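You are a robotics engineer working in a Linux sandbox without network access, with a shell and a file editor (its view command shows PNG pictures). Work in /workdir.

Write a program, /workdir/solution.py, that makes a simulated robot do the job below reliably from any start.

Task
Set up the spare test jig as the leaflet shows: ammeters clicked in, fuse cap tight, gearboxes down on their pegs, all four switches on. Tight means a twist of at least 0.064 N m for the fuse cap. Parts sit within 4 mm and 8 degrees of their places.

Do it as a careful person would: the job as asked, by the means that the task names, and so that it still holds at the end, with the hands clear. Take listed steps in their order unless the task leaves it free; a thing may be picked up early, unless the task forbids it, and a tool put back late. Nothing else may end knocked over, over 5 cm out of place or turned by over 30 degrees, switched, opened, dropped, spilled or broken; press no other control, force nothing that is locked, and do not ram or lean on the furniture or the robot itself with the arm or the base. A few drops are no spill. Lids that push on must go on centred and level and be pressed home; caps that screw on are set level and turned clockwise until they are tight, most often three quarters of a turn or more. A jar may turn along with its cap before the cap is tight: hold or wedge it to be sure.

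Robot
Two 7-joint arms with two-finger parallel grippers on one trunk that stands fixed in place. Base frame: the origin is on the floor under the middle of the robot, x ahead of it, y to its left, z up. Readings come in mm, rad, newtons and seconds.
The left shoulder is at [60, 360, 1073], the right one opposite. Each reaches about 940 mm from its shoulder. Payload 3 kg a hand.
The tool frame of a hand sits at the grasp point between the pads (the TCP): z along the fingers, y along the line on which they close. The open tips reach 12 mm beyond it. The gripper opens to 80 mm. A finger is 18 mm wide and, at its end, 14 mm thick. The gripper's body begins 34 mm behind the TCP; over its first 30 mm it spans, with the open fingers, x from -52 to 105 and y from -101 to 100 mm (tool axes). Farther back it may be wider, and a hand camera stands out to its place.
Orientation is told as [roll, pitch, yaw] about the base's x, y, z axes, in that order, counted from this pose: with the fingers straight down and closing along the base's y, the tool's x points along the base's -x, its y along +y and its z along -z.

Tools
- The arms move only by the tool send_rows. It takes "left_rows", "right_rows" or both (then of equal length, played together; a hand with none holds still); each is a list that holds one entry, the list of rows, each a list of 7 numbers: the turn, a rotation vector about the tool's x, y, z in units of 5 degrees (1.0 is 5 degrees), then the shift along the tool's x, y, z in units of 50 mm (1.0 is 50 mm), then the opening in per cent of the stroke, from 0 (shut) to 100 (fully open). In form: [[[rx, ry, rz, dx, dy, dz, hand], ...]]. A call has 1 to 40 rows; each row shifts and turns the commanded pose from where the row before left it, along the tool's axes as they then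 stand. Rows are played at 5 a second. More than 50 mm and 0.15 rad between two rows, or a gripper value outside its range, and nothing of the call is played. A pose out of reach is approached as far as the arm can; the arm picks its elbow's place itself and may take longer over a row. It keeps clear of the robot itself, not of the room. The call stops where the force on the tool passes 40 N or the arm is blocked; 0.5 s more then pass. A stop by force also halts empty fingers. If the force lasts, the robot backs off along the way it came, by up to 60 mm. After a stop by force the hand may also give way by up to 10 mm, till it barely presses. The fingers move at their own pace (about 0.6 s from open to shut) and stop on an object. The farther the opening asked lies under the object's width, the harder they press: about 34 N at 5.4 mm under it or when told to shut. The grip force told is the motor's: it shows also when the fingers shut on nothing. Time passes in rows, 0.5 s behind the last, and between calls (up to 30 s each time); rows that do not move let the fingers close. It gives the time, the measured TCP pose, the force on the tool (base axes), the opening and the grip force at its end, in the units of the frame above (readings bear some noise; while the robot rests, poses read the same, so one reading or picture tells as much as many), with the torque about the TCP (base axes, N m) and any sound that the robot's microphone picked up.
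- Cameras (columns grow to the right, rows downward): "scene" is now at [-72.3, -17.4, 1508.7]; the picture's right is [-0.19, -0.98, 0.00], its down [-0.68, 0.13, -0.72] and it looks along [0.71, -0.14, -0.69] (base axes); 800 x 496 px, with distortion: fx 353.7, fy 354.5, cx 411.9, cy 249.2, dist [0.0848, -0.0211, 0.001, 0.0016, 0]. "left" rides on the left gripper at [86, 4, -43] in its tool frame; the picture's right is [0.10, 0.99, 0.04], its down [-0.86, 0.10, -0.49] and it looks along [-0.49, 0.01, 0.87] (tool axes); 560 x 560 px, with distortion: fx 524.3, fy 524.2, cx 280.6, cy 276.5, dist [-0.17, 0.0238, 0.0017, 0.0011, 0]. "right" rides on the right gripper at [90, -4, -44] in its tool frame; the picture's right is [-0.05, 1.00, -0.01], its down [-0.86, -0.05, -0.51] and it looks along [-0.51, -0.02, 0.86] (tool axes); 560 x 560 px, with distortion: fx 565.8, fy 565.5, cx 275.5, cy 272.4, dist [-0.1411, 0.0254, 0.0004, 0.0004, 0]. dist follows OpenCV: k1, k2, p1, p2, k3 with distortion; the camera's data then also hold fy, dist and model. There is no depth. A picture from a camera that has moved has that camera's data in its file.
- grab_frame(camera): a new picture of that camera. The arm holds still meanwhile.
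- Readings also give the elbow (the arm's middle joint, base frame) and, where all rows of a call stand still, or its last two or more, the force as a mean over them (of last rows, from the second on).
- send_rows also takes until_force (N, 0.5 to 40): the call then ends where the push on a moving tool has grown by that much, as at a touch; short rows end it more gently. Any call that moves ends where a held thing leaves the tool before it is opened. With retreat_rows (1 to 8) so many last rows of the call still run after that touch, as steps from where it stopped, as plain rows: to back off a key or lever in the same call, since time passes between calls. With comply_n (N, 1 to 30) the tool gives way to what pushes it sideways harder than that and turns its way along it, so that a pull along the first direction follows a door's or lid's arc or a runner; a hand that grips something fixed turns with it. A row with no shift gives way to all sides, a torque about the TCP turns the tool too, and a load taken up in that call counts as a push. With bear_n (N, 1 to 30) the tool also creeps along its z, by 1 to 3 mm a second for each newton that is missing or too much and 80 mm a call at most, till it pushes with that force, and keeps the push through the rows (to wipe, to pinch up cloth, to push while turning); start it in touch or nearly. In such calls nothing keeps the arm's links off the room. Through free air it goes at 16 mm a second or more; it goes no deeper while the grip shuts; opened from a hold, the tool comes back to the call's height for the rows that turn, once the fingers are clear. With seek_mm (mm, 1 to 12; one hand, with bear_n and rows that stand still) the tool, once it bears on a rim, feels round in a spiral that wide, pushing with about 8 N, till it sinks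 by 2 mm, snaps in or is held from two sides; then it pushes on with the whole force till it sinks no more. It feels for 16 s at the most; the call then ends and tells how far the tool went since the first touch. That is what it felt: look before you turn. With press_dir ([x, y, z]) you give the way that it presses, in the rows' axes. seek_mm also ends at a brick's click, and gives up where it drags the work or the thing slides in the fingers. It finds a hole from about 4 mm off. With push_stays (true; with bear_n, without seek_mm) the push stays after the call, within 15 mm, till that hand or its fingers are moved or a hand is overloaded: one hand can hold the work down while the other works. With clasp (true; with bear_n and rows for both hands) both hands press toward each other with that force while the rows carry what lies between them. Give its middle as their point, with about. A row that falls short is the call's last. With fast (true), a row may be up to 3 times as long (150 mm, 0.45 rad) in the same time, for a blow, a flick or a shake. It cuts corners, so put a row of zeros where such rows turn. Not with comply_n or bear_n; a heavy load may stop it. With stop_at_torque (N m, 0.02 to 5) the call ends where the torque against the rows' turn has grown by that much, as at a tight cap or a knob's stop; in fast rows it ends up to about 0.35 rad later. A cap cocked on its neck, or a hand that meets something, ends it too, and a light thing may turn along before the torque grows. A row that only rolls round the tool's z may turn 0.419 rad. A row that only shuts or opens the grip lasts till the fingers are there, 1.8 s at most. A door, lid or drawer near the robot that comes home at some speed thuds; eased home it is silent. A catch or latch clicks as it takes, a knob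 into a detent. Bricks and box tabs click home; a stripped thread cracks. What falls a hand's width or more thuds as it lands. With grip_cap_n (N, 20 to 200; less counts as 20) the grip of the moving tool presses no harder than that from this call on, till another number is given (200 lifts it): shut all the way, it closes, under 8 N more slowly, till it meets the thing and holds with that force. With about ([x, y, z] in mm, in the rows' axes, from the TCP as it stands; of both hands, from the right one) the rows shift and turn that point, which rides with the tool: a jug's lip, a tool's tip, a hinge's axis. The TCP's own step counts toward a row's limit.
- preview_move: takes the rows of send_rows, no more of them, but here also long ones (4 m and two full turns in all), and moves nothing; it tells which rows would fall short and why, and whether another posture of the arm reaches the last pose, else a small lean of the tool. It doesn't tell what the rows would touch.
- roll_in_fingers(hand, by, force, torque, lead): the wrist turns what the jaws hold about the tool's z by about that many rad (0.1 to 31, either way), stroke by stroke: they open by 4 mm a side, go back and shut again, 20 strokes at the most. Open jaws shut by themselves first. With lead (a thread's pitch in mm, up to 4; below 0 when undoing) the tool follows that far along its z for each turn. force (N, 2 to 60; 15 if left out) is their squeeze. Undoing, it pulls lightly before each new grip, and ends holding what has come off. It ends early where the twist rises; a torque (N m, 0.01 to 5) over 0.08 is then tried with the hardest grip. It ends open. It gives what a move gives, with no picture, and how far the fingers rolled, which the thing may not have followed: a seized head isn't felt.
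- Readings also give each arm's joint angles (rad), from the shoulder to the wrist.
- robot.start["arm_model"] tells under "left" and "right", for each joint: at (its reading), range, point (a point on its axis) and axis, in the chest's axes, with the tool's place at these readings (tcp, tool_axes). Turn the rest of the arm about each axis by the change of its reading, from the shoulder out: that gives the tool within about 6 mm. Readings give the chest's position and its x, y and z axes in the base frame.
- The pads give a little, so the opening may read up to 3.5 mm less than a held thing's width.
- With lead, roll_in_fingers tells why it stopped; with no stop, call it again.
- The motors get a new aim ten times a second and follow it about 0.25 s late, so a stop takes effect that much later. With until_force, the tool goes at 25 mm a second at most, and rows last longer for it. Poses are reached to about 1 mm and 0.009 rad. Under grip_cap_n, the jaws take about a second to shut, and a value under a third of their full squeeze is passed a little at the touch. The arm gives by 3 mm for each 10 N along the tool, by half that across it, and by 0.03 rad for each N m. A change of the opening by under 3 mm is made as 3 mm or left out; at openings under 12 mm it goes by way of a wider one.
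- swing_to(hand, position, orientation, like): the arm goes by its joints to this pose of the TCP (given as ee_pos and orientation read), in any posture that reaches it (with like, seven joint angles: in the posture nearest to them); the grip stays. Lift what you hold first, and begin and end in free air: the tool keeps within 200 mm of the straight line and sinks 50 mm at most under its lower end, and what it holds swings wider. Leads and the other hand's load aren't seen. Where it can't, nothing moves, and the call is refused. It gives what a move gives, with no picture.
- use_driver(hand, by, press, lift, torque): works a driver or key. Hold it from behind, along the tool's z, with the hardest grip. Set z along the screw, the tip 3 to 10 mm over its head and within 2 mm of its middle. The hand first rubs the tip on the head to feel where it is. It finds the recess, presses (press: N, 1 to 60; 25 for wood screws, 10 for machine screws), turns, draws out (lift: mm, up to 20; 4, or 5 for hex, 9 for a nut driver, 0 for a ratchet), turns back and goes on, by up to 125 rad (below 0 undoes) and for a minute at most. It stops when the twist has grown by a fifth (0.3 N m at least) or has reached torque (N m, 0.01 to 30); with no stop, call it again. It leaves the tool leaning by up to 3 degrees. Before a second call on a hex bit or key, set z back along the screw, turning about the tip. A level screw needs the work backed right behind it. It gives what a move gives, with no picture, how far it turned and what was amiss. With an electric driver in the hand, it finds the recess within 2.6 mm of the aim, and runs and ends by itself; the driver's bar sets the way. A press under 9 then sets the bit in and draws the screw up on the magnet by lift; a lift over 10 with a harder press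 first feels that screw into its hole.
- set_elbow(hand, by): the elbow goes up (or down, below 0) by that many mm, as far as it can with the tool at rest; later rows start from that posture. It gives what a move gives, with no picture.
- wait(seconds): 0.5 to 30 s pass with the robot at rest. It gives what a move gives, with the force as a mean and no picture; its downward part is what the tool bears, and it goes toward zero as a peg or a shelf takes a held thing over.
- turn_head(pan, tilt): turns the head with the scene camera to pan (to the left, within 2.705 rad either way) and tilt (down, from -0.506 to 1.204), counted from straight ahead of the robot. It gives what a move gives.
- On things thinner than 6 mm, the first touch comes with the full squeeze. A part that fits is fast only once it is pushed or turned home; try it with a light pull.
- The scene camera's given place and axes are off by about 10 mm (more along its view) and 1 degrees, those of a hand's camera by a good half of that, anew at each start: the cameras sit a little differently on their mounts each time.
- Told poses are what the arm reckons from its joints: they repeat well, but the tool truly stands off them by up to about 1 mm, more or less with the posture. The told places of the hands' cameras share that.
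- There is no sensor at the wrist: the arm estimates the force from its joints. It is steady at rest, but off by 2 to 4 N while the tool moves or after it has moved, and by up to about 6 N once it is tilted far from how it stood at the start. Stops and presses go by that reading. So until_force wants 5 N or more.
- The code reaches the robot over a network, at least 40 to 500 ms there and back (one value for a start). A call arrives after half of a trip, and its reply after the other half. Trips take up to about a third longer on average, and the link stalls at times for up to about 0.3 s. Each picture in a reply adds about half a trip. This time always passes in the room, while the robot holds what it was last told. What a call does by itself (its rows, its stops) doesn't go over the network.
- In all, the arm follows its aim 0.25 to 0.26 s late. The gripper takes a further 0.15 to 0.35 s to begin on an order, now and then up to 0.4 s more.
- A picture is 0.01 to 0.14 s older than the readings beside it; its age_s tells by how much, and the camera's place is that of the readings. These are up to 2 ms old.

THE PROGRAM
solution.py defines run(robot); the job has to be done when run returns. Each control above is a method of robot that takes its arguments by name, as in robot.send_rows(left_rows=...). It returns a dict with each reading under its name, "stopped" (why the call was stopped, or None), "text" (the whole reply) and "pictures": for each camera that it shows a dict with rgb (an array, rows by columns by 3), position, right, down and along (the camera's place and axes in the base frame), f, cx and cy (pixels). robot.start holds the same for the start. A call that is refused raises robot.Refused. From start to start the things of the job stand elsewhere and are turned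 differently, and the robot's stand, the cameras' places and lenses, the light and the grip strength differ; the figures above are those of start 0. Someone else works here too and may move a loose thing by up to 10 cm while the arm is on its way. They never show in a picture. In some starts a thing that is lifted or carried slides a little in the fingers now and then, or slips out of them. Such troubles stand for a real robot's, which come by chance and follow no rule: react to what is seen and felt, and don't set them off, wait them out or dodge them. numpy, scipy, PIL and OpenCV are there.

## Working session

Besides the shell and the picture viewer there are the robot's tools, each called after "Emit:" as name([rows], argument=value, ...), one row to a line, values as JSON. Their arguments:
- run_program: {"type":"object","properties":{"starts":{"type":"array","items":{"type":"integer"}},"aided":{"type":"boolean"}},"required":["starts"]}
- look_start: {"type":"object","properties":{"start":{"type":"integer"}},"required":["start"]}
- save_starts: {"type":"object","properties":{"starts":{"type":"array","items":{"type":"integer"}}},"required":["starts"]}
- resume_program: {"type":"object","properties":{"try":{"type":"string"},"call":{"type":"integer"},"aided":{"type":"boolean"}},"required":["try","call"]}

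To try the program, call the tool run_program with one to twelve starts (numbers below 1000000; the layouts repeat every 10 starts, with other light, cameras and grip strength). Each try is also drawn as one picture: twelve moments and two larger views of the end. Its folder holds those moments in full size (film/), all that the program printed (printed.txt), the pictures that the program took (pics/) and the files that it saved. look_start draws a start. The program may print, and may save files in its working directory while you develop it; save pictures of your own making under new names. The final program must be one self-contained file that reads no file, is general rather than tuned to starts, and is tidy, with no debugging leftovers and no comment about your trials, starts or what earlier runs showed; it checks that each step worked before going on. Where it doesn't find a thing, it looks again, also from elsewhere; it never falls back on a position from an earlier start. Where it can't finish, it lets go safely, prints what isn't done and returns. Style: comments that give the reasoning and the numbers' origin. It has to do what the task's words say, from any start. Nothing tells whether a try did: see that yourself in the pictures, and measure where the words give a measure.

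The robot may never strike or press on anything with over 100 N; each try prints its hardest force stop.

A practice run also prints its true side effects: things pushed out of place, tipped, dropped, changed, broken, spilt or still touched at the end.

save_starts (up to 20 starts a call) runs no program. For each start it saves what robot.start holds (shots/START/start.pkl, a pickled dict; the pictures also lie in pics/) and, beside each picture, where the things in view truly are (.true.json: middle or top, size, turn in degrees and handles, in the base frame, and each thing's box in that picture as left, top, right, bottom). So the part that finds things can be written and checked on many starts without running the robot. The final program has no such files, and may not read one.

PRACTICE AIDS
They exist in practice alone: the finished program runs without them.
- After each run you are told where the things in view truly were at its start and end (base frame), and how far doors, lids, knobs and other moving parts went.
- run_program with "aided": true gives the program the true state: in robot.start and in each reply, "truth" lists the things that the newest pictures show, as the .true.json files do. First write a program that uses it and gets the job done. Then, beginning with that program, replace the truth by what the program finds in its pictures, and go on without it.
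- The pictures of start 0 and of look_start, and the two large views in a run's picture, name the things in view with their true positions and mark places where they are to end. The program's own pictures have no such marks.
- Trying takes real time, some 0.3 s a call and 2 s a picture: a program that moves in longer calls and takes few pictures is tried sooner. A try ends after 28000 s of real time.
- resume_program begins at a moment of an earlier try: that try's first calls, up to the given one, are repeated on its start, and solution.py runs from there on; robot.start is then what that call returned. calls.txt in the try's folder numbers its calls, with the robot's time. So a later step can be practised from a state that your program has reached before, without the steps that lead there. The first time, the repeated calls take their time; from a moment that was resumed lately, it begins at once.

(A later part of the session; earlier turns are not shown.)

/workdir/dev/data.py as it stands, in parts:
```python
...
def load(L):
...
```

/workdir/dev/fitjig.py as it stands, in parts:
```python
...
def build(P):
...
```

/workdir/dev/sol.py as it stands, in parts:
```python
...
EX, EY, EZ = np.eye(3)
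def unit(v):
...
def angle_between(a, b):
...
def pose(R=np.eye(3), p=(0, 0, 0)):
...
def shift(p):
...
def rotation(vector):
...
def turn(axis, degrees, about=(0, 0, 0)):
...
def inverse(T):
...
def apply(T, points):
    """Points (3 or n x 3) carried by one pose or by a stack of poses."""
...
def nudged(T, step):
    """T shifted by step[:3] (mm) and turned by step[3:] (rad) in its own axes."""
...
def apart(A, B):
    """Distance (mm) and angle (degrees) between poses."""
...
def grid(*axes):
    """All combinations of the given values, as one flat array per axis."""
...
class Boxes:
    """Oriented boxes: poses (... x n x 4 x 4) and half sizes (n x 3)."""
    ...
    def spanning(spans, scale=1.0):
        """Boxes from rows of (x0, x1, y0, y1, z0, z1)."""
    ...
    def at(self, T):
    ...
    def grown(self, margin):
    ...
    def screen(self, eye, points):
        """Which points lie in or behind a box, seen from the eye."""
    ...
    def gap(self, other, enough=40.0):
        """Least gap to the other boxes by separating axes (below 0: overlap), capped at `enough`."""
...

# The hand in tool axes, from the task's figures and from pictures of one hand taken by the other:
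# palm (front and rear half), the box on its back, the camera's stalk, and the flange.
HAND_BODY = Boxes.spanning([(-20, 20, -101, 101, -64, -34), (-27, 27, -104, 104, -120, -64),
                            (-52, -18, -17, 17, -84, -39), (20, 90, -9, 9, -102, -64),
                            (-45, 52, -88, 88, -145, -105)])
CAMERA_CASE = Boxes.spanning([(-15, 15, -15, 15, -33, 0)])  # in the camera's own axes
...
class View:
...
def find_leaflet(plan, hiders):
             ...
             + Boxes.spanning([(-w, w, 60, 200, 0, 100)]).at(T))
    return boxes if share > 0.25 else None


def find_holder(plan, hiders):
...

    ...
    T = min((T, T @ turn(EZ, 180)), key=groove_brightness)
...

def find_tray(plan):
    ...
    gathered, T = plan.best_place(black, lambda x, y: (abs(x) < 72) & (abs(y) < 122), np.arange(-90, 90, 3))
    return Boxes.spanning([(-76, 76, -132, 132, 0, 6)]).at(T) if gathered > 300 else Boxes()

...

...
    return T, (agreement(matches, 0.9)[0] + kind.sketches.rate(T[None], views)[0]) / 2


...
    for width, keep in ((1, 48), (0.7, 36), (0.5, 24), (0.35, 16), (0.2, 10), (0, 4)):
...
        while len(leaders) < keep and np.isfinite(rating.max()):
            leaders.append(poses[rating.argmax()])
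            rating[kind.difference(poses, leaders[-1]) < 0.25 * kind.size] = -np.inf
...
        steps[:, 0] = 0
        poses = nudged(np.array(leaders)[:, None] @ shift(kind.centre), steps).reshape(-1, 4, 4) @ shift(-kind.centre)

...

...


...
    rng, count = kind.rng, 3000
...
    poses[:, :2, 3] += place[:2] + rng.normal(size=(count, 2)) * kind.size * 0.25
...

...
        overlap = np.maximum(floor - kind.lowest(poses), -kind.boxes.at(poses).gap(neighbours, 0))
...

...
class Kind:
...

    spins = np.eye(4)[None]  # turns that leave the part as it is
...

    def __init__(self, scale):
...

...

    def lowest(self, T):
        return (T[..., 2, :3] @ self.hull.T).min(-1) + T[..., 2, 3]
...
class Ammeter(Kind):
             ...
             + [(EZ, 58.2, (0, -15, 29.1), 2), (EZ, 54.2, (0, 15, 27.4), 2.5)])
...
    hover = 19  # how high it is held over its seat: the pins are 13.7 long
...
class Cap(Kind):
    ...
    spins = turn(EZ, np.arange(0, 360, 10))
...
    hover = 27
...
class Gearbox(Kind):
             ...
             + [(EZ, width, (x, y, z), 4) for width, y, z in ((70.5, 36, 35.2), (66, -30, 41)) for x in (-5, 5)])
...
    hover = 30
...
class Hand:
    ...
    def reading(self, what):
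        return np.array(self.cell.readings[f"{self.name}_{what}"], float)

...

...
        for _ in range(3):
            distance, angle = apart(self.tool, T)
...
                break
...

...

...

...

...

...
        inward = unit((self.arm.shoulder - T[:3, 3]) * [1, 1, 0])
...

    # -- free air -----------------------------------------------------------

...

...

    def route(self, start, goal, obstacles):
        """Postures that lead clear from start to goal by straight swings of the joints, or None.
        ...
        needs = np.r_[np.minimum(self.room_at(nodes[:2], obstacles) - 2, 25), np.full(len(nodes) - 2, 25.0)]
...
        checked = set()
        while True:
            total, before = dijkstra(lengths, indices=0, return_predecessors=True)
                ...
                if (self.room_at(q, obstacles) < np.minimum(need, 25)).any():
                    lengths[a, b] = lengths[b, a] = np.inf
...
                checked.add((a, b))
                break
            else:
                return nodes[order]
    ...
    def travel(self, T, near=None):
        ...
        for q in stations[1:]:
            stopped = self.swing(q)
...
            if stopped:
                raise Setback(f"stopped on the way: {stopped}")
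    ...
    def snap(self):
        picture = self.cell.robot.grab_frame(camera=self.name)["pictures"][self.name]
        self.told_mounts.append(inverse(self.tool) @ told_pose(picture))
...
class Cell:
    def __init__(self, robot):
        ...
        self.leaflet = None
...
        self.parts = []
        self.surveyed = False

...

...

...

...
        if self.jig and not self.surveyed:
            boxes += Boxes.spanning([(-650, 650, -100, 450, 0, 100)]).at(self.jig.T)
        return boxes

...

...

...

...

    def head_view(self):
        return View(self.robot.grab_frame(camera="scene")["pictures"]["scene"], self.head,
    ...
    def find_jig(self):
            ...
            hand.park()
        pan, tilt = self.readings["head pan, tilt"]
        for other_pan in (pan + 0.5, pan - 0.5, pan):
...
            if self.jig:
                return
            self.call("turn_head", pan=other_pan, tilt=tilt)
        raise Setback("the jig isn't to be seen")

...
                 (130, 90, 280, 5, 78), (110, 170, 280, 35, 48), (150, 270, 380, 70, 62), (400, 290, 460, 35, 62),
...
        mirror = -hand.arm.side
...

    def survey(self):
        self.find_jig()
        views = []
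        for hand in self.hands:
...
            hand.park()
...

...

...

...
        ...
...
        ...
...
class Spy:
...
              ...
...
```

```bash
cd /workdir
python - <<'E'
s=open('src/46_finding.py').read()
s=s.replace("    return boxes if share > 0.25 else None, T, w, share","    return boxes if share > 0.25 else None")
s=s.replace("    return Boxes.spanning(holder_spans(), scale).at(T) if share > 0.25 else None, T, share","    return Boxes.spanning(holder_spans(), scale).at(T) if share > 0.25 else Boxes()")
s=s.replace("if gathered > 300 else None, T, gathered","if gathered > 300 else Boxes()")
a=s.index('def search_pose'); 
s=s[:a]+'''def settle(kind, T, views, hiders, prior=None):
    """The pose pulled onto the edges, and how sure it is: the mean of the edges' and the sketches' verdicts."""
    T, matches = fit_pose(kind.shape, T, views, (5, 3, 2, 1.2), hiders, prior)
    return T, (agreement(matches, 0.9)[0] + kind.sketches.rate(T[None], views)[0]) / 2


def narrow_in(kind, poses, views, hiders, doubt):
    """From many guesses to the best pose, by random trials that narrow in. doubt(poses) is taken off their rating."""
    for width, keep in ((1, 48), (0.7, 36), (0.5, 24), (0.35, 16), (0.2, 10), (0, 4)):
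        rating, leaders = kind.sketches.rate(poses, views) - doubt(poses), []
        if width == 0.5 and rating.max() < 0.2:
            return poses[0], 0
        while len(leaders) < keep and np.isfinite(rating.max()):
            leaders.append(poses[rating.argmax()])
            rating[kind.difference(poses, leaders[-1]) < 0.25 * kind.size] = -np.inf
        steps = kind.rng.normal(size=(len(leaders), 800 // keep, 6)) * width * np.repeat([0.12 * kind.size, 0.14], 3)
        steps[:, 0] = 0
        poses = nudged(np.array(leaders)[:, None] @ shift(kind.centre), steps).reshape(-1, 4, 4) @ shift(-kind.centre)

    def best_of(fits):
        return max(fits, key=lambda fit: fit[1] - doubt(fit[0][None])[0])

    best = best_of([settle(kind, T, views, hiders) for T in leaders])
    T, sure = best_of([best] + [settle(kind, best[0] @ twin, views, hiders) for twin in kind.twins])
    return T, sure - doubt(T[None])[0]


def search_pose(kind, place, views, floor, known):
    """How a part of this kind lies near a place, on or above the floor and outside the known boxes."""
    rng, count = kind.rng, 3000
    tilts = pose(rotation(rng.normal(size=(count, 3)) * rng.choice([0.03, 0.3, 0.6], (count, 1))))
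    poses = tilts @ turn(EZ, rng.uniform(0, 360, count)) @ rng.choice(kind.rests, count) @ shift(-kind.centre)
    poses[:, :2, 3] += place[:2] + rng.normal(size=(count, 2)) * kind.size * 0.25
    poses[:, 2, 3] += floor - kind.lowest(poses) + rng.choice([0, 0, 3, 6, 6, 12, 18, 26], count)
    neighbours = known.near(place, 2 * kind.size)

    def doubt(poses):
        overlap = np.maximum(floor - kind.lowest(poses), -kind.boxes.at(poses).gap(neighbours, 0))
        return np.clip(overlap - 4, 0, 20) / 50

    return narrow_in(kind, poses, views, known, doubt)


def find_parts(kind, wanted, jig, views, known, lookalike):
    """Poses of up to `wanted` parts. `known` are boxes round all else, `lookalike` those of a thing of their colour."""
    plan = Plan(jig, views, kind.level * kind.scale, known)
    pictures = {view: kind.evidence(view) for view in views}
    ruled_out = lookalike.grown([6, 6, 60]).screen(jig.point(0, 0, 1e6), plan.spots) | (plan.places[:, 1] < -72)
    ceiling = np.float32(np.where(ruled_out, -0.1, 1)).reshape(len(plan.XS), -1)
    found, untried = [], np.ones(len(plan.spots), bool)
    for _ in range(4 * wanted + 8):
        patch = cv2.GaussianBlur(np.minimum(plan.map(pictures.get, -0.3), ceiling), (0, 0), 0.3 * kind.size / plan.CELL)
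        # A patch counts less where it runs on to two opposite sides, as a shadow along an edge does.
        steps = np.round(apply(turn(EZ, np.arange(0, 180, 15)), 1.5 * kind.size / plan.CELL * EX)[:, :2]).astype(int)
        runs_on = np.max([np.roll(patch, step, (0, 1)) + np.roll(patch, -step, (0, 1)) for step in steps], 0) / 2
        merit = np.where(untried, (patch - 0.8 * runs_on).ravel(), 0)
        if len(found) == wanted or merit.max() < 0.25:
            break
        place = plan.spots[merit.argmax()]
        untried &= norm(plan.spots - place, axis=1) > 0.6 * kind.size
        chosen = best_views(views, place, 0.7 * kind.size, known)
        T, sure = search_pose(kind, place, chosen, jig.bench, known) if len(chosen) > 1 else (None, 0)
        note("  seed", kind.name, plan.places[merit.argmax()][:2], merit.max(), sure)  #DEV
        if sure > kind.sure_enough:
            found.append(T)
            known += kind.boxes.at(T)
            plan.hide(kind.boxes.at(T).grown(2))
    return found

'''
open('src/46_finding.py','w').write(s)

s=open('src/50_hand.py').read()
s=s.replace('''        checked = set()
''','''        # A load stays over the bench, so that nothing can fall to the floor.
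        least_depth = min(20, *(self.load_depth(nodes[:2]) - 15))
        checked = set()
''')
s=s.replace('''                    lengths[a, b] = lengths[b, a] = np.inf
                    break
                checked.add((a, b))
''','''                    lengths[a, b] = lengths[b, a] = np.inf
                lengths[a, b] += max(least_depth - self.load_depth(q).min(), 0) / 10
                checked.add((a, b))
                break
''')
s=s.replace('''    def route(self''','''    def load_depth(self, q):
        """How far behind the row of switches the load would be."""
        if not self.load:
            return np.full(len(q), np.inf)
        return apply(inverse(self.cell.jig.T) @ self.arm.forward(q)[0] @ self.load_pose, self.load.kind.centre)[:, 1]

    def route(self''')
open('src/50_hand.py','w').write(s)

s=open('src/60_cell.py').read()
s=s.replace('''        self.holder = None
        self.parts = []
''','''        self.holder = self.tray = Boxes()
        self.kinds = self.ammeter = self.cap = self.gearbox = None
        self.parts = []
''')
a=s.index('    def obstacles'); b=s.index('    def head_view')
s=s[:a]+'''    def things(self, without=None):
        """Boxes round the holder and the parts that no hand holds."""
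        held = [hand.load for hand in self.hands]
        return sum((part.kind.boxes.at(part.T) for part in self.parts if part not in held + [without]), self.holder)

    def hiders(self, without=None):
        """What may stand between a camera and a part."""
        return self.jig.boxes + (self.leaflet or Boxes()) + self.things(without)

    def obstacles(self, without=None):
        boxes = self.fixtures() + TRUNK + self.tray + self.things(without)
        if self.jig and not self.surveyed:
            boxes += Boxes.spanning([(-650, 650, -100, 450, 0, 100)]).at(self.jig.T)
        return boxes

    def loose(self, kind):
        return [part for part in self.parts if part.kind is kind and part.seat is None]

    def open_seats(self, kind):
        taken = [part.seat for part in self.parts if part.kind is kind]
        return [seat for seat in range(len(kind.seats(self.jig))) if seat not in taken]

    def nearer_hand(self, place):
        return min(self.hands, key=lambda hand: norm(hand.arm.shoulder - place))

    # -- the first look -----------------------------------------------------

'''+s[b:]
a=s.index('    def survey')
s=s[:a].replace('''            overview = self.head_view()
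            self.jig = spot_jig(overview)
            if self.jig:
                break
            self.call("turn_head", pan=other_pan, tilt=tilt)
        else:
            raise Setback("the jig isn't to be seen")
        return overview
''','''            self.jig = spot_jig(self.head_view())
            if self.jig:
                return
            self.call("turn_head", pan=other_pan, tilt=tilt)
        raise Setback("the jig isn't to be seen")
''')+'''    def tour(self, hand, swerve=0):
        """Pictures of a hand's half of the bench, so that every spot is seen from two sides or more."""
        # Target (x, y), distance, bearing and dip for the right hand; the left mirrors them.
        stops = [(400, 40, 480, -30, 62), (400, 290, 480, -25, 62), (120, 130, 300, -50, 55), (60, 200, 460, 0, 70),
                 (130, 90, 280, 5, 78), (110, 170, 280, 35, 48), (150, 270, 380, 70, 62), (400, 290, 460, 35, 62),
                 (400, 40, 460, 45, 62), (260, 40, 440, 0, 78)]
        mirror = -hand.arm.side
        views = [hand.look_at(self.jig.point(mirror * x, y, 50), distance, self.jig.bearing + mirror * bearing + swerve, dip)
                 for x, y, distance, bearing, dip in stops]
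        return [view for view in views if view]

    def survey(self):
        self.find_jig()
        views = []
        for hand in self.hands:
            own = self.tour(hand)
            hand.park()
            hand.camera.bench_rgb = bench_colour(self.jig, own)
            for view in own:
                view.balance(hand.camera.bench_rgb)
            views += own
        deck = apply(self.jig.T, self.jig.scale * np.stack(grid(range(-180, 181, 40), range(0, 221, 40), [DECK]), 1))
        of_jig = [view for hand in self.hands for view in sorted(
            (view for view in views if view.camera is hand.camera),
            key=lambda view: -view.sees(deck).mean() / norm(view.eye - deck.mean(0)) ** 2)[:4]]
        self.jig, shares = calibrate(self.jig, of_jig, rough=True)
        note("jig", self.jig.T[:3, 3], self.jig.scale, np.array(shares), [views.index(v) for v in of_jig])  #DEV
        if np.median(shares) < 0.6:
            raise Setback("the jig's edges don't fit the pictures")
        plan = Plan(self.jig, views, 4, self.jig.boxes)
        self.leaflet = find_leaflet(plan, self.jig.boxes)
        self.holder, self.tray = find_holder(plan, self.jig.boxes), find_tray(plan)
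        self.kinds = self.gearbox, self.ammeter, self.cap = [kind(self.jig.scale) for kind in (Gearbox, Ammeter, Cap)]
        self.find_missing(views, self.kinds)
        self.surveyed = True

    # -- keeping track ------------------------------------------------------

    def missing(self, kind):
        return len(self.open_seats(kind)) - len(self.loose(kind))

    def find_missing(self, views, kinds):
        for kind in kinds:
            if self.missing(kind):
                lookalike = self.holder if kind is self.gearbox else self.tray
                self.parts += [Part(kind, T) for T in find_parts(kind, self.missing(kind), self.jig, views,
                                                                 self.hiders(), lookalike)]

    def look_round(self, hand, place, distance, sides=(-35, 35), dip=55):
        """Pictures of a place from several sides."""
        away = place - hand.arm.shoulder
        views = []
        for side in sides:
            view = hand.look_at(place, distance, np.degrees(np.arctan2(away[1], away[0])) + side, dip, views)
            views += [view] if view else []
        return views

    def review(self, views):
        """Refit the loose parts that these views show; those that are gone are struck off and returned."""
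        gone = []
        for part in [part for kind in self.kinds for part in self.loose(kind)]:
            kind, hiders = part.kind, self.hiders(part)
            showing = [view for view in views if view.sees(apply(part.T, kind.hull), hiders).mean() > 0.6]
            if len(showing) > 1:
                chosen = best_views(showing, part.middle, 0.7 * kind.size, hiders) if len(showing) > 4 else showing
                T, sure = settle(kind, part.T, chosen, hiders)
                note("  review", kind.name, part.middle, sure, kind.difference(T, part.T))  #DEV
                if sure < kind.sure_enough + 0.08 or kind.difference(T, part.T) > 3:
                    T, sure = max((T, sure), search_pose(kind, part.middle, chosen, self.jig.bench, hiders),
                                  key=lambda fit: fit[1])
                    note("    searched", sure, kind.difference(T, part.T))  #DEV
                if sure > kind.sure_enough - 0.05:
                    part.T = T
                else:
                    self.parts.remove(part)
                    gone.append(part)
        show("review", views, [(p.kind.shape, p.T) for p in self.parts])  #DEV
        return gone

    def inspect(self, part):
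        """Look closely at a part and its neighbours; look more widely for any that has been moved."""
        hand = self.nearer_hand(part.middle)
        for gone in self.review(self.look_round(hand, part.middle, 270)):
            if self.missing(gone.kind):
                self.find_missing(self.look_round(hand, gone.middle, 400, (40, 0, -40), 62), [gone.kind])

'''
open('src/60_cell.py','w').write(s)
E
cat > src/70_moving.py <<'E'

# ---------------------------------------------------------------------------
# Getting a part from where it lies into a hand that can seat it.
# ---------------------------------------------------------------------------

STAND_OFF = 45.0  # a hand comes and goes straight along its fingers over this length
HANDOVER_COST, PUT_DOWN_COST = 4.0, 22.0  # on the scale of Hand.effort, where 2 or 3 is easy


def come_and_go(tools):
    """For each working pose: itself, the pose drawn back along the fingers, and the pose lifted."""
    return np.stack([tools, tools @ shift(-STAND_OFF * EZ), shift(40 * EZ) @ tools], -3)


def can_pass(giving, taking):
    """For each pair of grasps: whether both hands have room on the part, also with open fingers."""
    fits = angle_between(giving.poses[:, None, :3, 2], taking.poses[:, :3, 2]) > 75
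    i, j = np.nonzero(fits)
    between = inverse(giving.poses[i]) @ taking.poses[j]
    room = finger_boxes(taking.openings[j]).at(between).gap(finger_boxes(giving.openings[i]), 4) > 3
    body = (HAND_BODY + CAMERA_CASE.at(USUAL_MOUNT).grown(8))
    room[room] = (finger_boxes(taking.openings[j[room]]) + body).at(between[room]).gap(
        finger_boxes(giving.openings[i[room]]) + body, 5) > 4
    fits[i, j] = room
    return fits


class Prospects:
    """What it still costs to seat a part of one kind, for each hand and grasp, by way of handovers."""

    def __init__(self, cell, kind):
        self.cell, self.kind = cell, kind
        grasps = kind.grasps
        direct = {hand: self.seating(hand, grasps).min((0, 1)) + grasps.costs for hand in cell.hands}
        # Grasps worth passing to: the best that seat the part, and a spread of others in between.
        self.takes, self.values = {}, {}
        for hand in cell.hands:
            best = np.argsort(direct[hand])[:60]
            self.takes[hand], self.values[hand] = grasps[best], direct[hand][best]
        spread = np.argsort(grasps.costs + kind.rng.uniform(0, 3, len(grasps)))[:150]
        via = {hand: self.passing(hand, grasps[spread]).min(1) + grasps.costs[spread] for hand in cell.hands}
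        for hand in cell.hands:
            best = np.argsort(direct[hand])[:60]
            self.takes[hand], self.values[hand] = grasps[np.r_[best, spread]], np.r_[direct[hand][best], via[hand]]

    def seating(self, hand, grasps):
        """The effort of seating with these grasps, by open seat, spin and grasp."""
        kind, obstacles = self.kind, self.cell.obstacles()
        spun, seats = grasps.spun(kind.spins), kind.seats(self.cell.jig)
        costs = [hand.effort(come_and_go(seats[seat] @ spun.poses), spun.openings, obstacles)[0]
                 for seat in self.cell.open_seats(kind)]
        return np.reshape(costs, (-1, len(kind.spins), len(grasps))) + kind.awkwardness(grasps)

    def passing(self, hand, grasps):
        """The cost from each of these grasps on, if the other hand takes over with each of its own."""
        fits = can_pass(grasps, self.takes[hand.other]) & self.kind.passable
        return np.where(fits, HANDOVER_COST + self.values[hand.other], np.inf)

    def onward(self, hand, grasps):
        return np.minimum(np.minimum(self.seating(hand, grasps).min((0, 1)), self.passing(hand, grasps).min(1)),
                          PUT_DOWN_COST)


class Pick:
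    """The best way to pick a part up: hand, grasp, posture and cost; the cost is inf if there is none."""

    def __init__(self, cell, part, prospects=None, makeshift=False):
        self.cell, self.part, self.cost = cell, part, np.inf
        kind, obstacles = part.kind, cell.obstacles(part)
        near = obstacles.near(part.middle, 220)

        def promising(tools):
            ok = np.max([hand.arm.slack(tools) for hand in cell.hands], 0) > 3
            ok[ok] = (HAND_BODY + CAMERA_CASE.at(USUAL_MOUNT) + finger_boxes(5)).at(tools[ok]).gap(near, 2) > 1
            return ok

        if kind.boxes.at(shift(np.outer((12, 25), EZ)) @ part.T).gap(cell.things(part)).min() < -5:
            return  # something lies on it
        grasps = kind.makeshifts(part.T, promising) if makeshift else kind.grasps.spun(kind.spins)
        for hand in cell.hands:
            costs, postures = hand.effort(come_and_go(part.T @ grasps.poses), grasps.openings, obstacles)
            costs += grasps.costs
            for failed in part.failed_tools:
                distance, angle = apart(part.T @ grasps.poses, failed)
                costs += 10 * np.maximum(1 - distance / 40 - angle / 60, 0)
            best = np.argsort(costs)[:80]
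            best = best[np.isfinite(costs[best])]
            if len(best):
                totals = costs[best] + (0.7 * prospects.onward(hand, grasps[best]) if prospects else 0)
                if totals.min() < self.cost:
                    k = best[totals.argmin()]
                    self.cost, self.effort, self.hand = totals.min(), costs[k], hand
                    self.grasp, self.posture = grasps[k], postures[k]

    def carry_out(self):
        cell, hand, part, grasp, kind = self.cell, self.hand, self.part, self.grasp, self.part.kind
        note("pick", kind.name, part.middle, hand.name, self.cost, self.effort, grasp.poses[:3, 1:].T, grasp.widths, grasp.openings)  #DEV
        hand.grip(grasp.openings)
        hand.travel(part.T @ grasp.poses @ shift(-(STAND_OFF + 15) * EZ), self.posture)
        # A last look: someone may have moved it while the arm was on its way.
        view = hand.snap()
        T, matches = fit_pose(kind.shape, part.T, [view], (3, 2, 1), cell.hiders(part), (part.T, np.diag([8.0] * 3 + [2e4] * 3)))
        share, worth = agreement(matches, 0.9)
        note("  last look", share, worth, kind.difference(T, part.T))  #DEV
        show("last", [view], [(kind.shape, T)])  #DEV
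        if worth > 10 and (share < 0.4 or kind.difference(T, part.T) > 3.5):
            raise Setback(f"the {kind.name} isn't where it was")
        part.T = T
        tool = T @ grasp.poses
        part.failed_tools.append(tool)
        hand.reach_in(tool)
        hand.take(part, grasp.widths)
        hand.glide(shift(12 * EZ) @ hand.tool, step=4)
        hand.lift_clear()
        see_load(hand, [hand.snap()])
        part.failed_tools = []


def see_load(hand, views):
    """Measure how the part sits in the fingers; it may have turned as they shut, or slid since."""
    hand.check_load()
    part, kind, tool = hand.load, hand.load.kind, hand.tool
    expected, hiders = tool @ hand.load_pose, hand.cell.hiders()
    T, sure = settle(kind, expected, views, hiders, (expected, np.diag([1.0] * 3 + [1e3] * 3)))
    note("  load", len(views), sure, kind.difference(T, expected))  #DEV
    if sure < kind.sure_enough or kind.difference(T, expected) > 3:
        slides = kind.rng.normal(size=(1500, 6)) * [6, 1, 6, 0.2, 0.3, 0.2] * kind.rng.uniform(0.2, 1.3, (1500, 1))
        fingers = finger_boxes(hand.width + 3).at(tool)

        def doubt(poses):
            return kind.difference(poses, expected) / 400 + np.maximum(abs(kind.boxes.at(poses).gap(fingers)) - 2, 0) / 50

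        T, sure = max((T, sure), narrow_in(kind, nudged(tool, slides) @ hand.load_pose, views, hiders, doubt),
                      key=lambda fit: fit[1])
        note("    searched", sure, kind.difference(T, expected))  #DEV
    show("load", views, [(kind.shape, T)])  #DEV
    part.T, hand.load_pose = T, inverse(tool) @ T
    return kind.difference(T, expected)


def meeting_pose(giver, take):
    """A pose for the part, low over the bench, at which both arms are at ease: (pose, postures) or None."""
    cell, taker, kind = giver.cell, giver.other, giver.load.kind
    count = 6000
    places = apply(cell.jig.T, kind.rng.uniform([-450, 50, 150], [450, 170, 330], (count, 3)))
    poses = pose(Rotation.random(count, random_state=kind.rng).as_matrix(), places) @ shift(-kind.centre)
    gives, takes = poses @ inverse(giver.load_pose), poses @ take.poses
    keep = np.nonzero((giver.arm.slack(gives) > 25) & (taker.arm.slack(takes) > 25))[0]
    obstacles = cell.obstacles().grown(15)
    cost, q_give = giver.effort(come_and_go(gives[keep]), giver.width, obstacles)
    more, q_take = taker.effort(come_and_go(takes[keep]), take.openings, obstacles)
    cost += more + (places[keep, 2] - cell.jig.bench) / 100 + 0.1 * ((q_give - giver.joints) ** 2).sum(1)
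    cost[kind.boxes.at(poses[keep]).gap(obstacles) < 15] = np.inf
    for k in np.argsort(cost)[:40]:
        hands = [hand.body.at(T[keep[k]]) for hand, T in ((giver, gives), (taker, takes))]
        links = [giver.arm.link_boxes(q_give[k]), taker.arm.link_boxes(q_take[k])]
        if np.isfinite(cost[k]) and min(links[0].gap(hands[1] + links[1]), links[1].gap(hands[0])) > 30:
            note("  meeting", apply(inverse(cell.jig.T), places[keep[k]]), cost[k])  #DEV
            return poses[keep[k]], q_give[k], q_take[k]
    return None


def hand_over(giver, take, meeting):
    taker, part = giver.other, giver.load
    T, q_give, q_take = meeting
    note("handover to", taker.name, take.poses[:3, 1:].T, take.widths)  #DEV
    giver.travel(T @ inverse(giver.load_pose), q_give)
    taker.grip(take.openings)
    taker.travel(T @ take.poses @ shift(-(STAND_OFF + 35) * EZ), q_take)
    see_load(giver, [giver.snap(), taker.snap()])
    tool = part.T @ take.poses
    if taker.boxes().at(tool).gap((finger_boxes(giver.width + 8) + giver.body).at(giver.tool)) < 0.5:
        return  # it has slid too far for this grasp; the caller plans anew
    taker.reach_in(tool)
    taker.take(part, take.widths)
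    giver.let_go()
    see_load(taker, [taker.snap(), giver.snap()])

E
python - <<'E'
s=open('/workdir/src/50_hand.py').read()
s=s.replace('''    # -- free air ---''','''    def settle_at(self, T):
        """Friction leaves the arm up to 1 mm short of its aim; small further steps take that out."""
        for _ in range(3):
            distance, angle = apart(self.tool, T)
            if distance < 0.3 and angle < 0.3:
                break
            self.glide(T, step=10, step_angle=0.06)

    # -- taking and letting go ----------------------------------------------

    def reach_in(self, T):
        """Put the open fingers round a thing; they stop, and come out again, if they run into something."""
        entry = self.tool
        stopped = self.glide(T @ shift(-45 * EZ), step=15, step_angle=0.06) or self.glide(T, step=5, until_force=9)
        note("  reach", stopped, (inverse(T) @ self.tool)[:3, 3], apart(T, self.tool)[1], self.force)  #DEV
        if apart(self.tool, T)[0] > 4:
            self.glide(entry, step=10)
            raise Setback("the fingers met something on the way in")
        if not stopped:
            self.settle_at(T)

    def take(self, part, width):
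        opening = self.opening
        self.grip(0)
        note("  shut", self.width, width, self.reading("gripper_force"), self.force)  #DEV
        if self.width < 0.6 * width - 3:
            self.grip(opening)
            self.glide(self.tool @ shift(-60 * EZ), step=15)
            raise Setback(f"the fingers missed the {part.kind.name}")
        self.load, self.load_pose, self.load_width = part, inverse(self.tool) @ part.T, self.width

    def check_load(self):
        if self.load and self.width < 3:
            part, self.load = self.load, None
            self.cell.parts.remove(part)
            raise Setback(f"the {part.kind.name} slipped out of the fingers")

    def lift_clear(self):
        """Rise by the straight way that leaves the most room, drawing in where the arm is stretched."""
        T, obstacles = self.tool, self.cell.obstacles()
        inward = unit((self.arm.shoulder - T[:3, 3]) * [1, 1, 0])
        ways = 60 * unit([EZ, EZ - T[:3, 2], -T[:3, 2], EZ + 0.3 * inward, EZ + 0.3 * T[:3, 1], EZ - 0.3 * T[:3, 1]])
        paths = shift(ways[:, None] * np.linspace(0.15, 1, 6)[:, None]) @ T
        merit = self.boxes().at(paths).gap(obstacles, 12).sum(1) + np.minimum(self.arm.slack(paths), 20).sum(1) / 4
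        if self.glide(paths[merit.argmax(), -1], step=12):
            raise Setback("something held the hand down")

    def let_go(self):
        self.grip(self.width + 11)
        self.load = None
        self.glide(self.tool @ shift(-25 * EZ), self.tool @ shift(-70 * EZ), step=12)

    # -- free air ---''')
s=s.replace('''            stopped = self.swing(q)
''','''            stopped = self.swing(q)
            self.check_load()
''')
open('/workdir/src/50_hand.py','w').write(s)
s=open('/workdir/src/47_kinds.py').read()
s=s.replace('''    spins = np.eye(4)[None]  # turns that leave the part as it is
''','''    spins = np.eye(4)[None]  # turns that leave the part as it is
    passable = True  # big enough for two hands at once
''')
s=s.replace('''    def lowest(self, T):''','''    def awkwardness(self, grasps):
        """A push into the seat twists the part in the fingers the more, the farther they are off its line."""
        return norm(grasps.poses[:, :2, 3] - np.multiply(self.push_line, self.scale), axis=1) / 6

    def lowest(self, T):''')
s=s.replace("    skews = (22, 20)","    push_line, skews = (0, 0), (22, 20)").replace("    skews = (25, 40)","    push_line, skews, passable = (0, 0), (25, 40), False").replace("    skews = (38, 40)","    push_line, skews = (0, 19.5), (38, 40)")
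open('/workdir/src/47_kinds.py','w').write(s)
E
cat > dev/devlib.py <<'E'

# ---- dev only ----
import pickle, time, os, traceback
np.set_printoptions(precision=2, suppress=True, linewidth=200)
DEV = dict(calls=0, t=0.0, shown=0, t0=time.time())
def note(*a):
    def f(x):
        if isinstance(x, (float, np.floating)): return '%.3f' % x if abs(x) < 2 else '%.1f' % x
        return ' '.join(str(x).split())
    line = '%d %.0fs ' % (DEV['calls'], DEV['t']) + (a[0] if isinstance(a[0], str) else f(a[0])) + ' ' + ' '.join(f(x) for x in a[1:])
    if DEV.get('live'): open('log.txt', 'a').write(line + '\n')
    else: print(line)
def show(tag, views, items):
    if not DEV.get('live') or not views: return
    ims = []
    for v in views[:4]:
        im = v.rgb.copy()
        for shape, T in items:
            idx, _, _ = shape.outline(apply(inverse(T), v.eye)); P = apply(T, shape.points[idx])
            for p in v.project(P[v.sees(P)]): cv2.circle(im, tuple(np.round(p * 16).astype(int)), 16, (255, 0, 255), -1, cv2.LINE_AA, 4)
        im = cv2.resize(im[::-1, ::-1] if im.shape[0] == im.shape[1] else im, (592, 592)); cv2.putText(im, '%d %s' % (DEV['calls'], tag), (5, 585), 0, 0.7, (255, 0, 0), 2); ims.append(im)
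    cv2.imwrite('v%04d_%s.jpg' % (DEV['calls'], tag), np.hstack(ims)[:, :, ::-1])
class Spy:
    def __init__(self, robot):
        self.r, self.start, self.Refused = robot, robot.start, robot.Refused; DEV['live'] = True
    def __getattr__(self, name):
        fn = getattr(self.r, name)
        def call(**k):
            try: out = fn(**k)
            except self.r.Refused as e:
                note('REFUSED', name, str(e)[:300]); raise
            DEV['calls'] += 1; DEV['t'] = out.get('time_s', DEV['t']); DEV['last'] = out
            extra = [l for l in out.get('text', '').split('\n') if l and not l.startswith(('left_', 'right_', 'time_s', 'chest', 'head pan'))]
            if name != 'grab_frame' and (out.get('stopped') or extra): note('    >', name, [x for x in k if 'rows' not in x], out.get('stopped'), ' | '.join(extra)[:400])
            return out
        return call
def checkpoint(cell, tag=''):
    r, rd = cell.robot, cell.readings; cell.robot = None; cell.readings = {k: v for k, v in rd.items() if k != 'pictures'}
    def enc(o): return o
    st = dict(readings=cell.readings, start={k: v for k, v in r.start.items()} if not DEV.get('saved') else None, jig=(cell.jig.T, cell.jig.scale),
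              flat=[None if b is None else (b.poses, b.halves) for b in (cell.leaflet, cell.holder, cell.tray)],
              parts=[(cell.kinds.index(p.kind), p.T, p.seat) for p in cell.parts],
              hands=[(h.camera.correction, h.camera.bench_rgb, h.told_mounts, h.opening, cell.parts.index(h.load) if h.load else None, h.load_pose) for h in cell.hands])
    if not DEV.get('saved'): pickle.dump(st.pop('start'), open('start.pkl', 'wb'))
    DEV['saved'] = True
    pickle.dump(st, open('cp%d.pkl' % DEV['calls'], 'wb')); cell.robot, cell.readings = r, rd; note('CHECKPOINT', tag)
def restore(robot, folder, call, live=True):
    st = pickle.load(open(f'/workdir/runs/{folder}/cp{call}.pkl', 'rb')); now = robot.start if live else st['readings']
    robot.start = pickle.load(open(f'/workdir/runs/{folder}/start.pkl', 'rb')); cell = Cell(robot); DEV['calls'] = call
    cell.readings = now if 'left_ee_pos' in now else st['readings']; cell.jig = Jig(*st['jig']); cell.surveyed = True
    cell.leaflet, cell.holder, cell.tray = [None if b is None else Boxes(*b) for b in st['flat']]
    cell.kinds = cell.gearbox, cell.ammeter, cell.cap = [k(cell.jig.scale) for k in (Gearbox, Ammeter, Cap)]
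    for k, T, seat in st['parts']: cell.parts.append(Part(cell.kinds[k], T)); cell.parts[-1].seat = seat
    for h, (co, rgb, tm, op, ld, lp) in zip(cell.hands, st['hands']):
        h.camera.correction, h.camera.bench_rgb, h.told_mounts, h.opening, h.load, h.load_pose = co, rgb, tm, op, None if ld is None else cell.parts[ld], lp
    return cell
E
cat > build.sh <<'E'
#!/bin/bash
# ./build.sh [extra.py]: dev build.  ./build.sh final: strips the #DEV lines.
cd /workdir
cat src/[0-9]*.py dev/devlib.py > dev/sol.py
if [ "$1" = final ]; then cat src/[0-9]*.py | grep -v '#DEV$' | sed -e :a -e '/^\n*$/{$d;N;ba' -e '}' > solution.py; else cat dev/sol.py "$@" > solution.py; fi
python -m py_compile solution.py; rm -rf __pycache__
E
cat > dev/e1.py <<'E'
def current_grasp(hand):
    return Grasps(inverse(hand.load_pose)[None], np.array([hand.width + 1]), np.zeros(1))
def run(robot):
    cell = Cell(Spy(robot)); cell.survey(); checkpoint(cell, 'surveyed')
    kind = cell.ammeter; t=time.time(); pr = Prospects(cell, kind); note('prospects',time.time()-t)
    picks = [Pick(cell, p, pr) for p in cell.loose(kind)]; note('picks', [p.cost for p in picks], time.time()-t)
    part = min(picks, key=lambda p: p.cost).part
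    cell.inspect(part); pick = Pick(cell, part, pr); pick.carry_out(); hand = pick.hand; checkpoint(cell, 'picked')
    for _ in range(3):
        g = current_grasp(hand); s = pr.seating(hand, g); p = pr.passing(hand, g)[0]; note('options', s.ravel(), p.min())
        if s.min() < p.min(): break
        take = pr.takes[hand.other][p.argmin()]
        hand_over(hand, take, meeting_pose(hand, take)); hand = hand.other if hand.other.load else hand; checkpoint(cell, 'passed')
E
./build.sh dev/e1.py
```

```text
(no output)
```

Emit:
run_program(starts=[0], aided=true)

```text
start 0: the program crashed; ended at 74 s after 45 calls; force stops 0; side effects: none; picture: runs/009_start0/film.png
truly, at the start (base frame, mm): yellow gearbox middle [750.0, 218.0, 781.0], turned -119.0 degrees; yellow gearbox middle [774.0, 51.0, 775.0], turned 77.0 degrees; yellow gearbox middle [897.0, 95.0, 781.0], turned -100.0 degrees; yellow gearbox middle [872.0, 258.0, 775.0], turned 30.0 degrees; plug-in ammeter middle [699.0, -716.0, 750.0], turned 81.0 degrees; plug-in ammeter middle [564.0, -665.0, 750.0], turned -173.0 degrees; plug-in ammeter middle [692.0, -411.0, 753.0], turned -100.0 degrees; plug-in ammeter middle [494.0, -526.0, 750.0], turned -23.0 degrees; fuse cap middle [675.0, -472.0, 752.0], turned 13.0 degrees; spare jig first switch middle [652.0, 11.0, 799.0], turned to -0.0 degrees (shut 0.0, open 32.0); spare jig fourth switch middle [585.0, -278.0, 799.0], turned to -0.0 degrees (shut 0.0, open 32.0); spare jig second switch middle [630.0, -85.0, 799.0], turned to -0.0 degrees (shut 0.0, open 32.0); spare jig third switch middle [608.0, -182.0, 799.0], turned to -0.0 degrees (shut 0.0, open 32.0); meter holder middle [669.0, -545.0, 751.0], turned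 -102.0 degrees
truly, at the end (base frame, mm): yellow gearbox middle [750.0, 218.0, 781.0], turned -119.0 degrees; yellow gearbox middle [774.0, 51.0, 775.0], turned 77.0 degrees; yellow gearbox middle [897.0, 95.0, 781.0], turned -100.0 degrees; yellow gearbox middle [872.0, 258.0, 775.0], turned 30.0 degrees; plug-in ammeter middle [699.0, -716.0, 750.0], turned 81.0 degrees; plug-in ammeter middle [564.0, -665.0, 750.0], turned -173.0 degrees; plug-in ammeter middle [692.0, -411.0, 753.0], turned -100.0 degrees; plug-in ammeter middle [494.0, -526.0, 750.0], turned -23.0 degrees; fuse cap middle [675.0, -472.0, 752.0], turned 13.0 degrees
truly, parts that move: spare jig first switch turns from 0 (shut) to 32 (open) degrees: -0 at the start, -0 to -0 on the way, -0 at the end; spare jig fourth switch turns from 0 (shut) to 32 (open) degrees: -0 at the start, -0 to -0 on the way, -0 at the end; spare jig second switch turns from 0 (shut) to 32 (open) degrees: -0 at the start, -0 to -0 on the way, -0 at the end; spare jig third switch turns from 0 (shut) to 32 (open) degrees: -0 at the start, -0 to -0 on the way, -0 at the end
Traceback (most recent call last):
  File "solution.py", line 1854, in run
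    picks = [Pick(cell, p, pr) for p in cell.loose(kind)]; note('picks', [p.cost for p in picks], time.time()-t)
             ~~~~^^^^^^^^^^^^^
  File "solution.py", line 1697, in __init__
    for failed in part.failed_tools:
                  ^^^^^^^^^^^^^^^^^
AttributeError: 'Part' object has no attribute 'failed_tools'
```

```bash
cd /workdir && ls && wc -l src/*.py dev/*.py && cat build.sh && cat runs/009_start0/log.txt | tail -40
```

```text
build.sh
dev
pics
runs
shots
solution.py
src
start0
summ.py
    11 src/00_head.py
   154 src/10_geometry.py
   120 src/20_arm.py
   252 src/30_vision.py
    81 src/40_models.py
   113 src/45_jig.py
   221 src/46_finding.py
   183 src/47_kinds.py
   318 src/50_hand.py
   161 src/60_cell.py
   178 src/70_moving.py
    79 dev/ba.py
    46 dev/base0.py
    40 dev/collect1.py
    10 dev/collect2.py
    26 dev/data.py
    56 dev/devlib.py
    13 dev/e1.py
    18 dev/fitjig.py
    45 dev/fitp.py
    34 dev/fitparts.py
     7 dev/j8.py
    12 dev/kin0.py
    14 dev/mont.py
  1848 dev/sol.py
    16 dev/t_cal.py
    13 dev/t_flat.py
    21 dev/t_parts.py
    36 dev/t_plan.py
    21 dev/t_plan2.py
    37 dev/tools.py
    14 dev/truth.py
  4198 total
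#!/bin/bash
# ./build.sh [extra.py]: dev build.  ./build.sh final: strips the #DEV lines.
cd /workdir
cat src/[0-9]*.py dev/devlib.py > dev/sol.py
if [ "$1" = final ]; then cat src/[0-9]*.py | grep -v '#DEV$' | sed -e :a -e '/^\n*$/{$d;N;ba' -e '}' > solution.py; else cat dev/sol.py "$@" > solution.py; fi
python -m py_compile solution.py; rm -rf __pycache__
45 74s jig [ 619.71 -146. 736.9 ] 0.988 [0.91 0.87 0.85 0.85 0.84 0.89 0.88 0.92] [2, 4, 5, 3, 12, 14, 15, 13]
45 74s   seed gearbox [-224. 88.] 1.333 0.742
45 74s   seed gearbox [-444. 168.] 1.263 0.821
45 74s   seed gearbox [-388. 40.] 1.241 0.747
45 74s   seed gearbox [-300. 228.] 1.154 0.743
45 74s   seed ammeter [528. 216.] 1.213 0.869
45 74s   seed ammeter [492. 64.] 0.888 0.840
45 74s   seed ammeter [228. 124.] 0.887 0.757
45 74s   seed ammeter [312. 364.] 0.786 0.317
45 74s   seed ammeter [392. -12.] 0.696 0.865
45 74s   seed fuse cap [312. 124.] 1.004 0.736
45 74s CHECKPOINT surveyed
45 74s prospects 0.769
```

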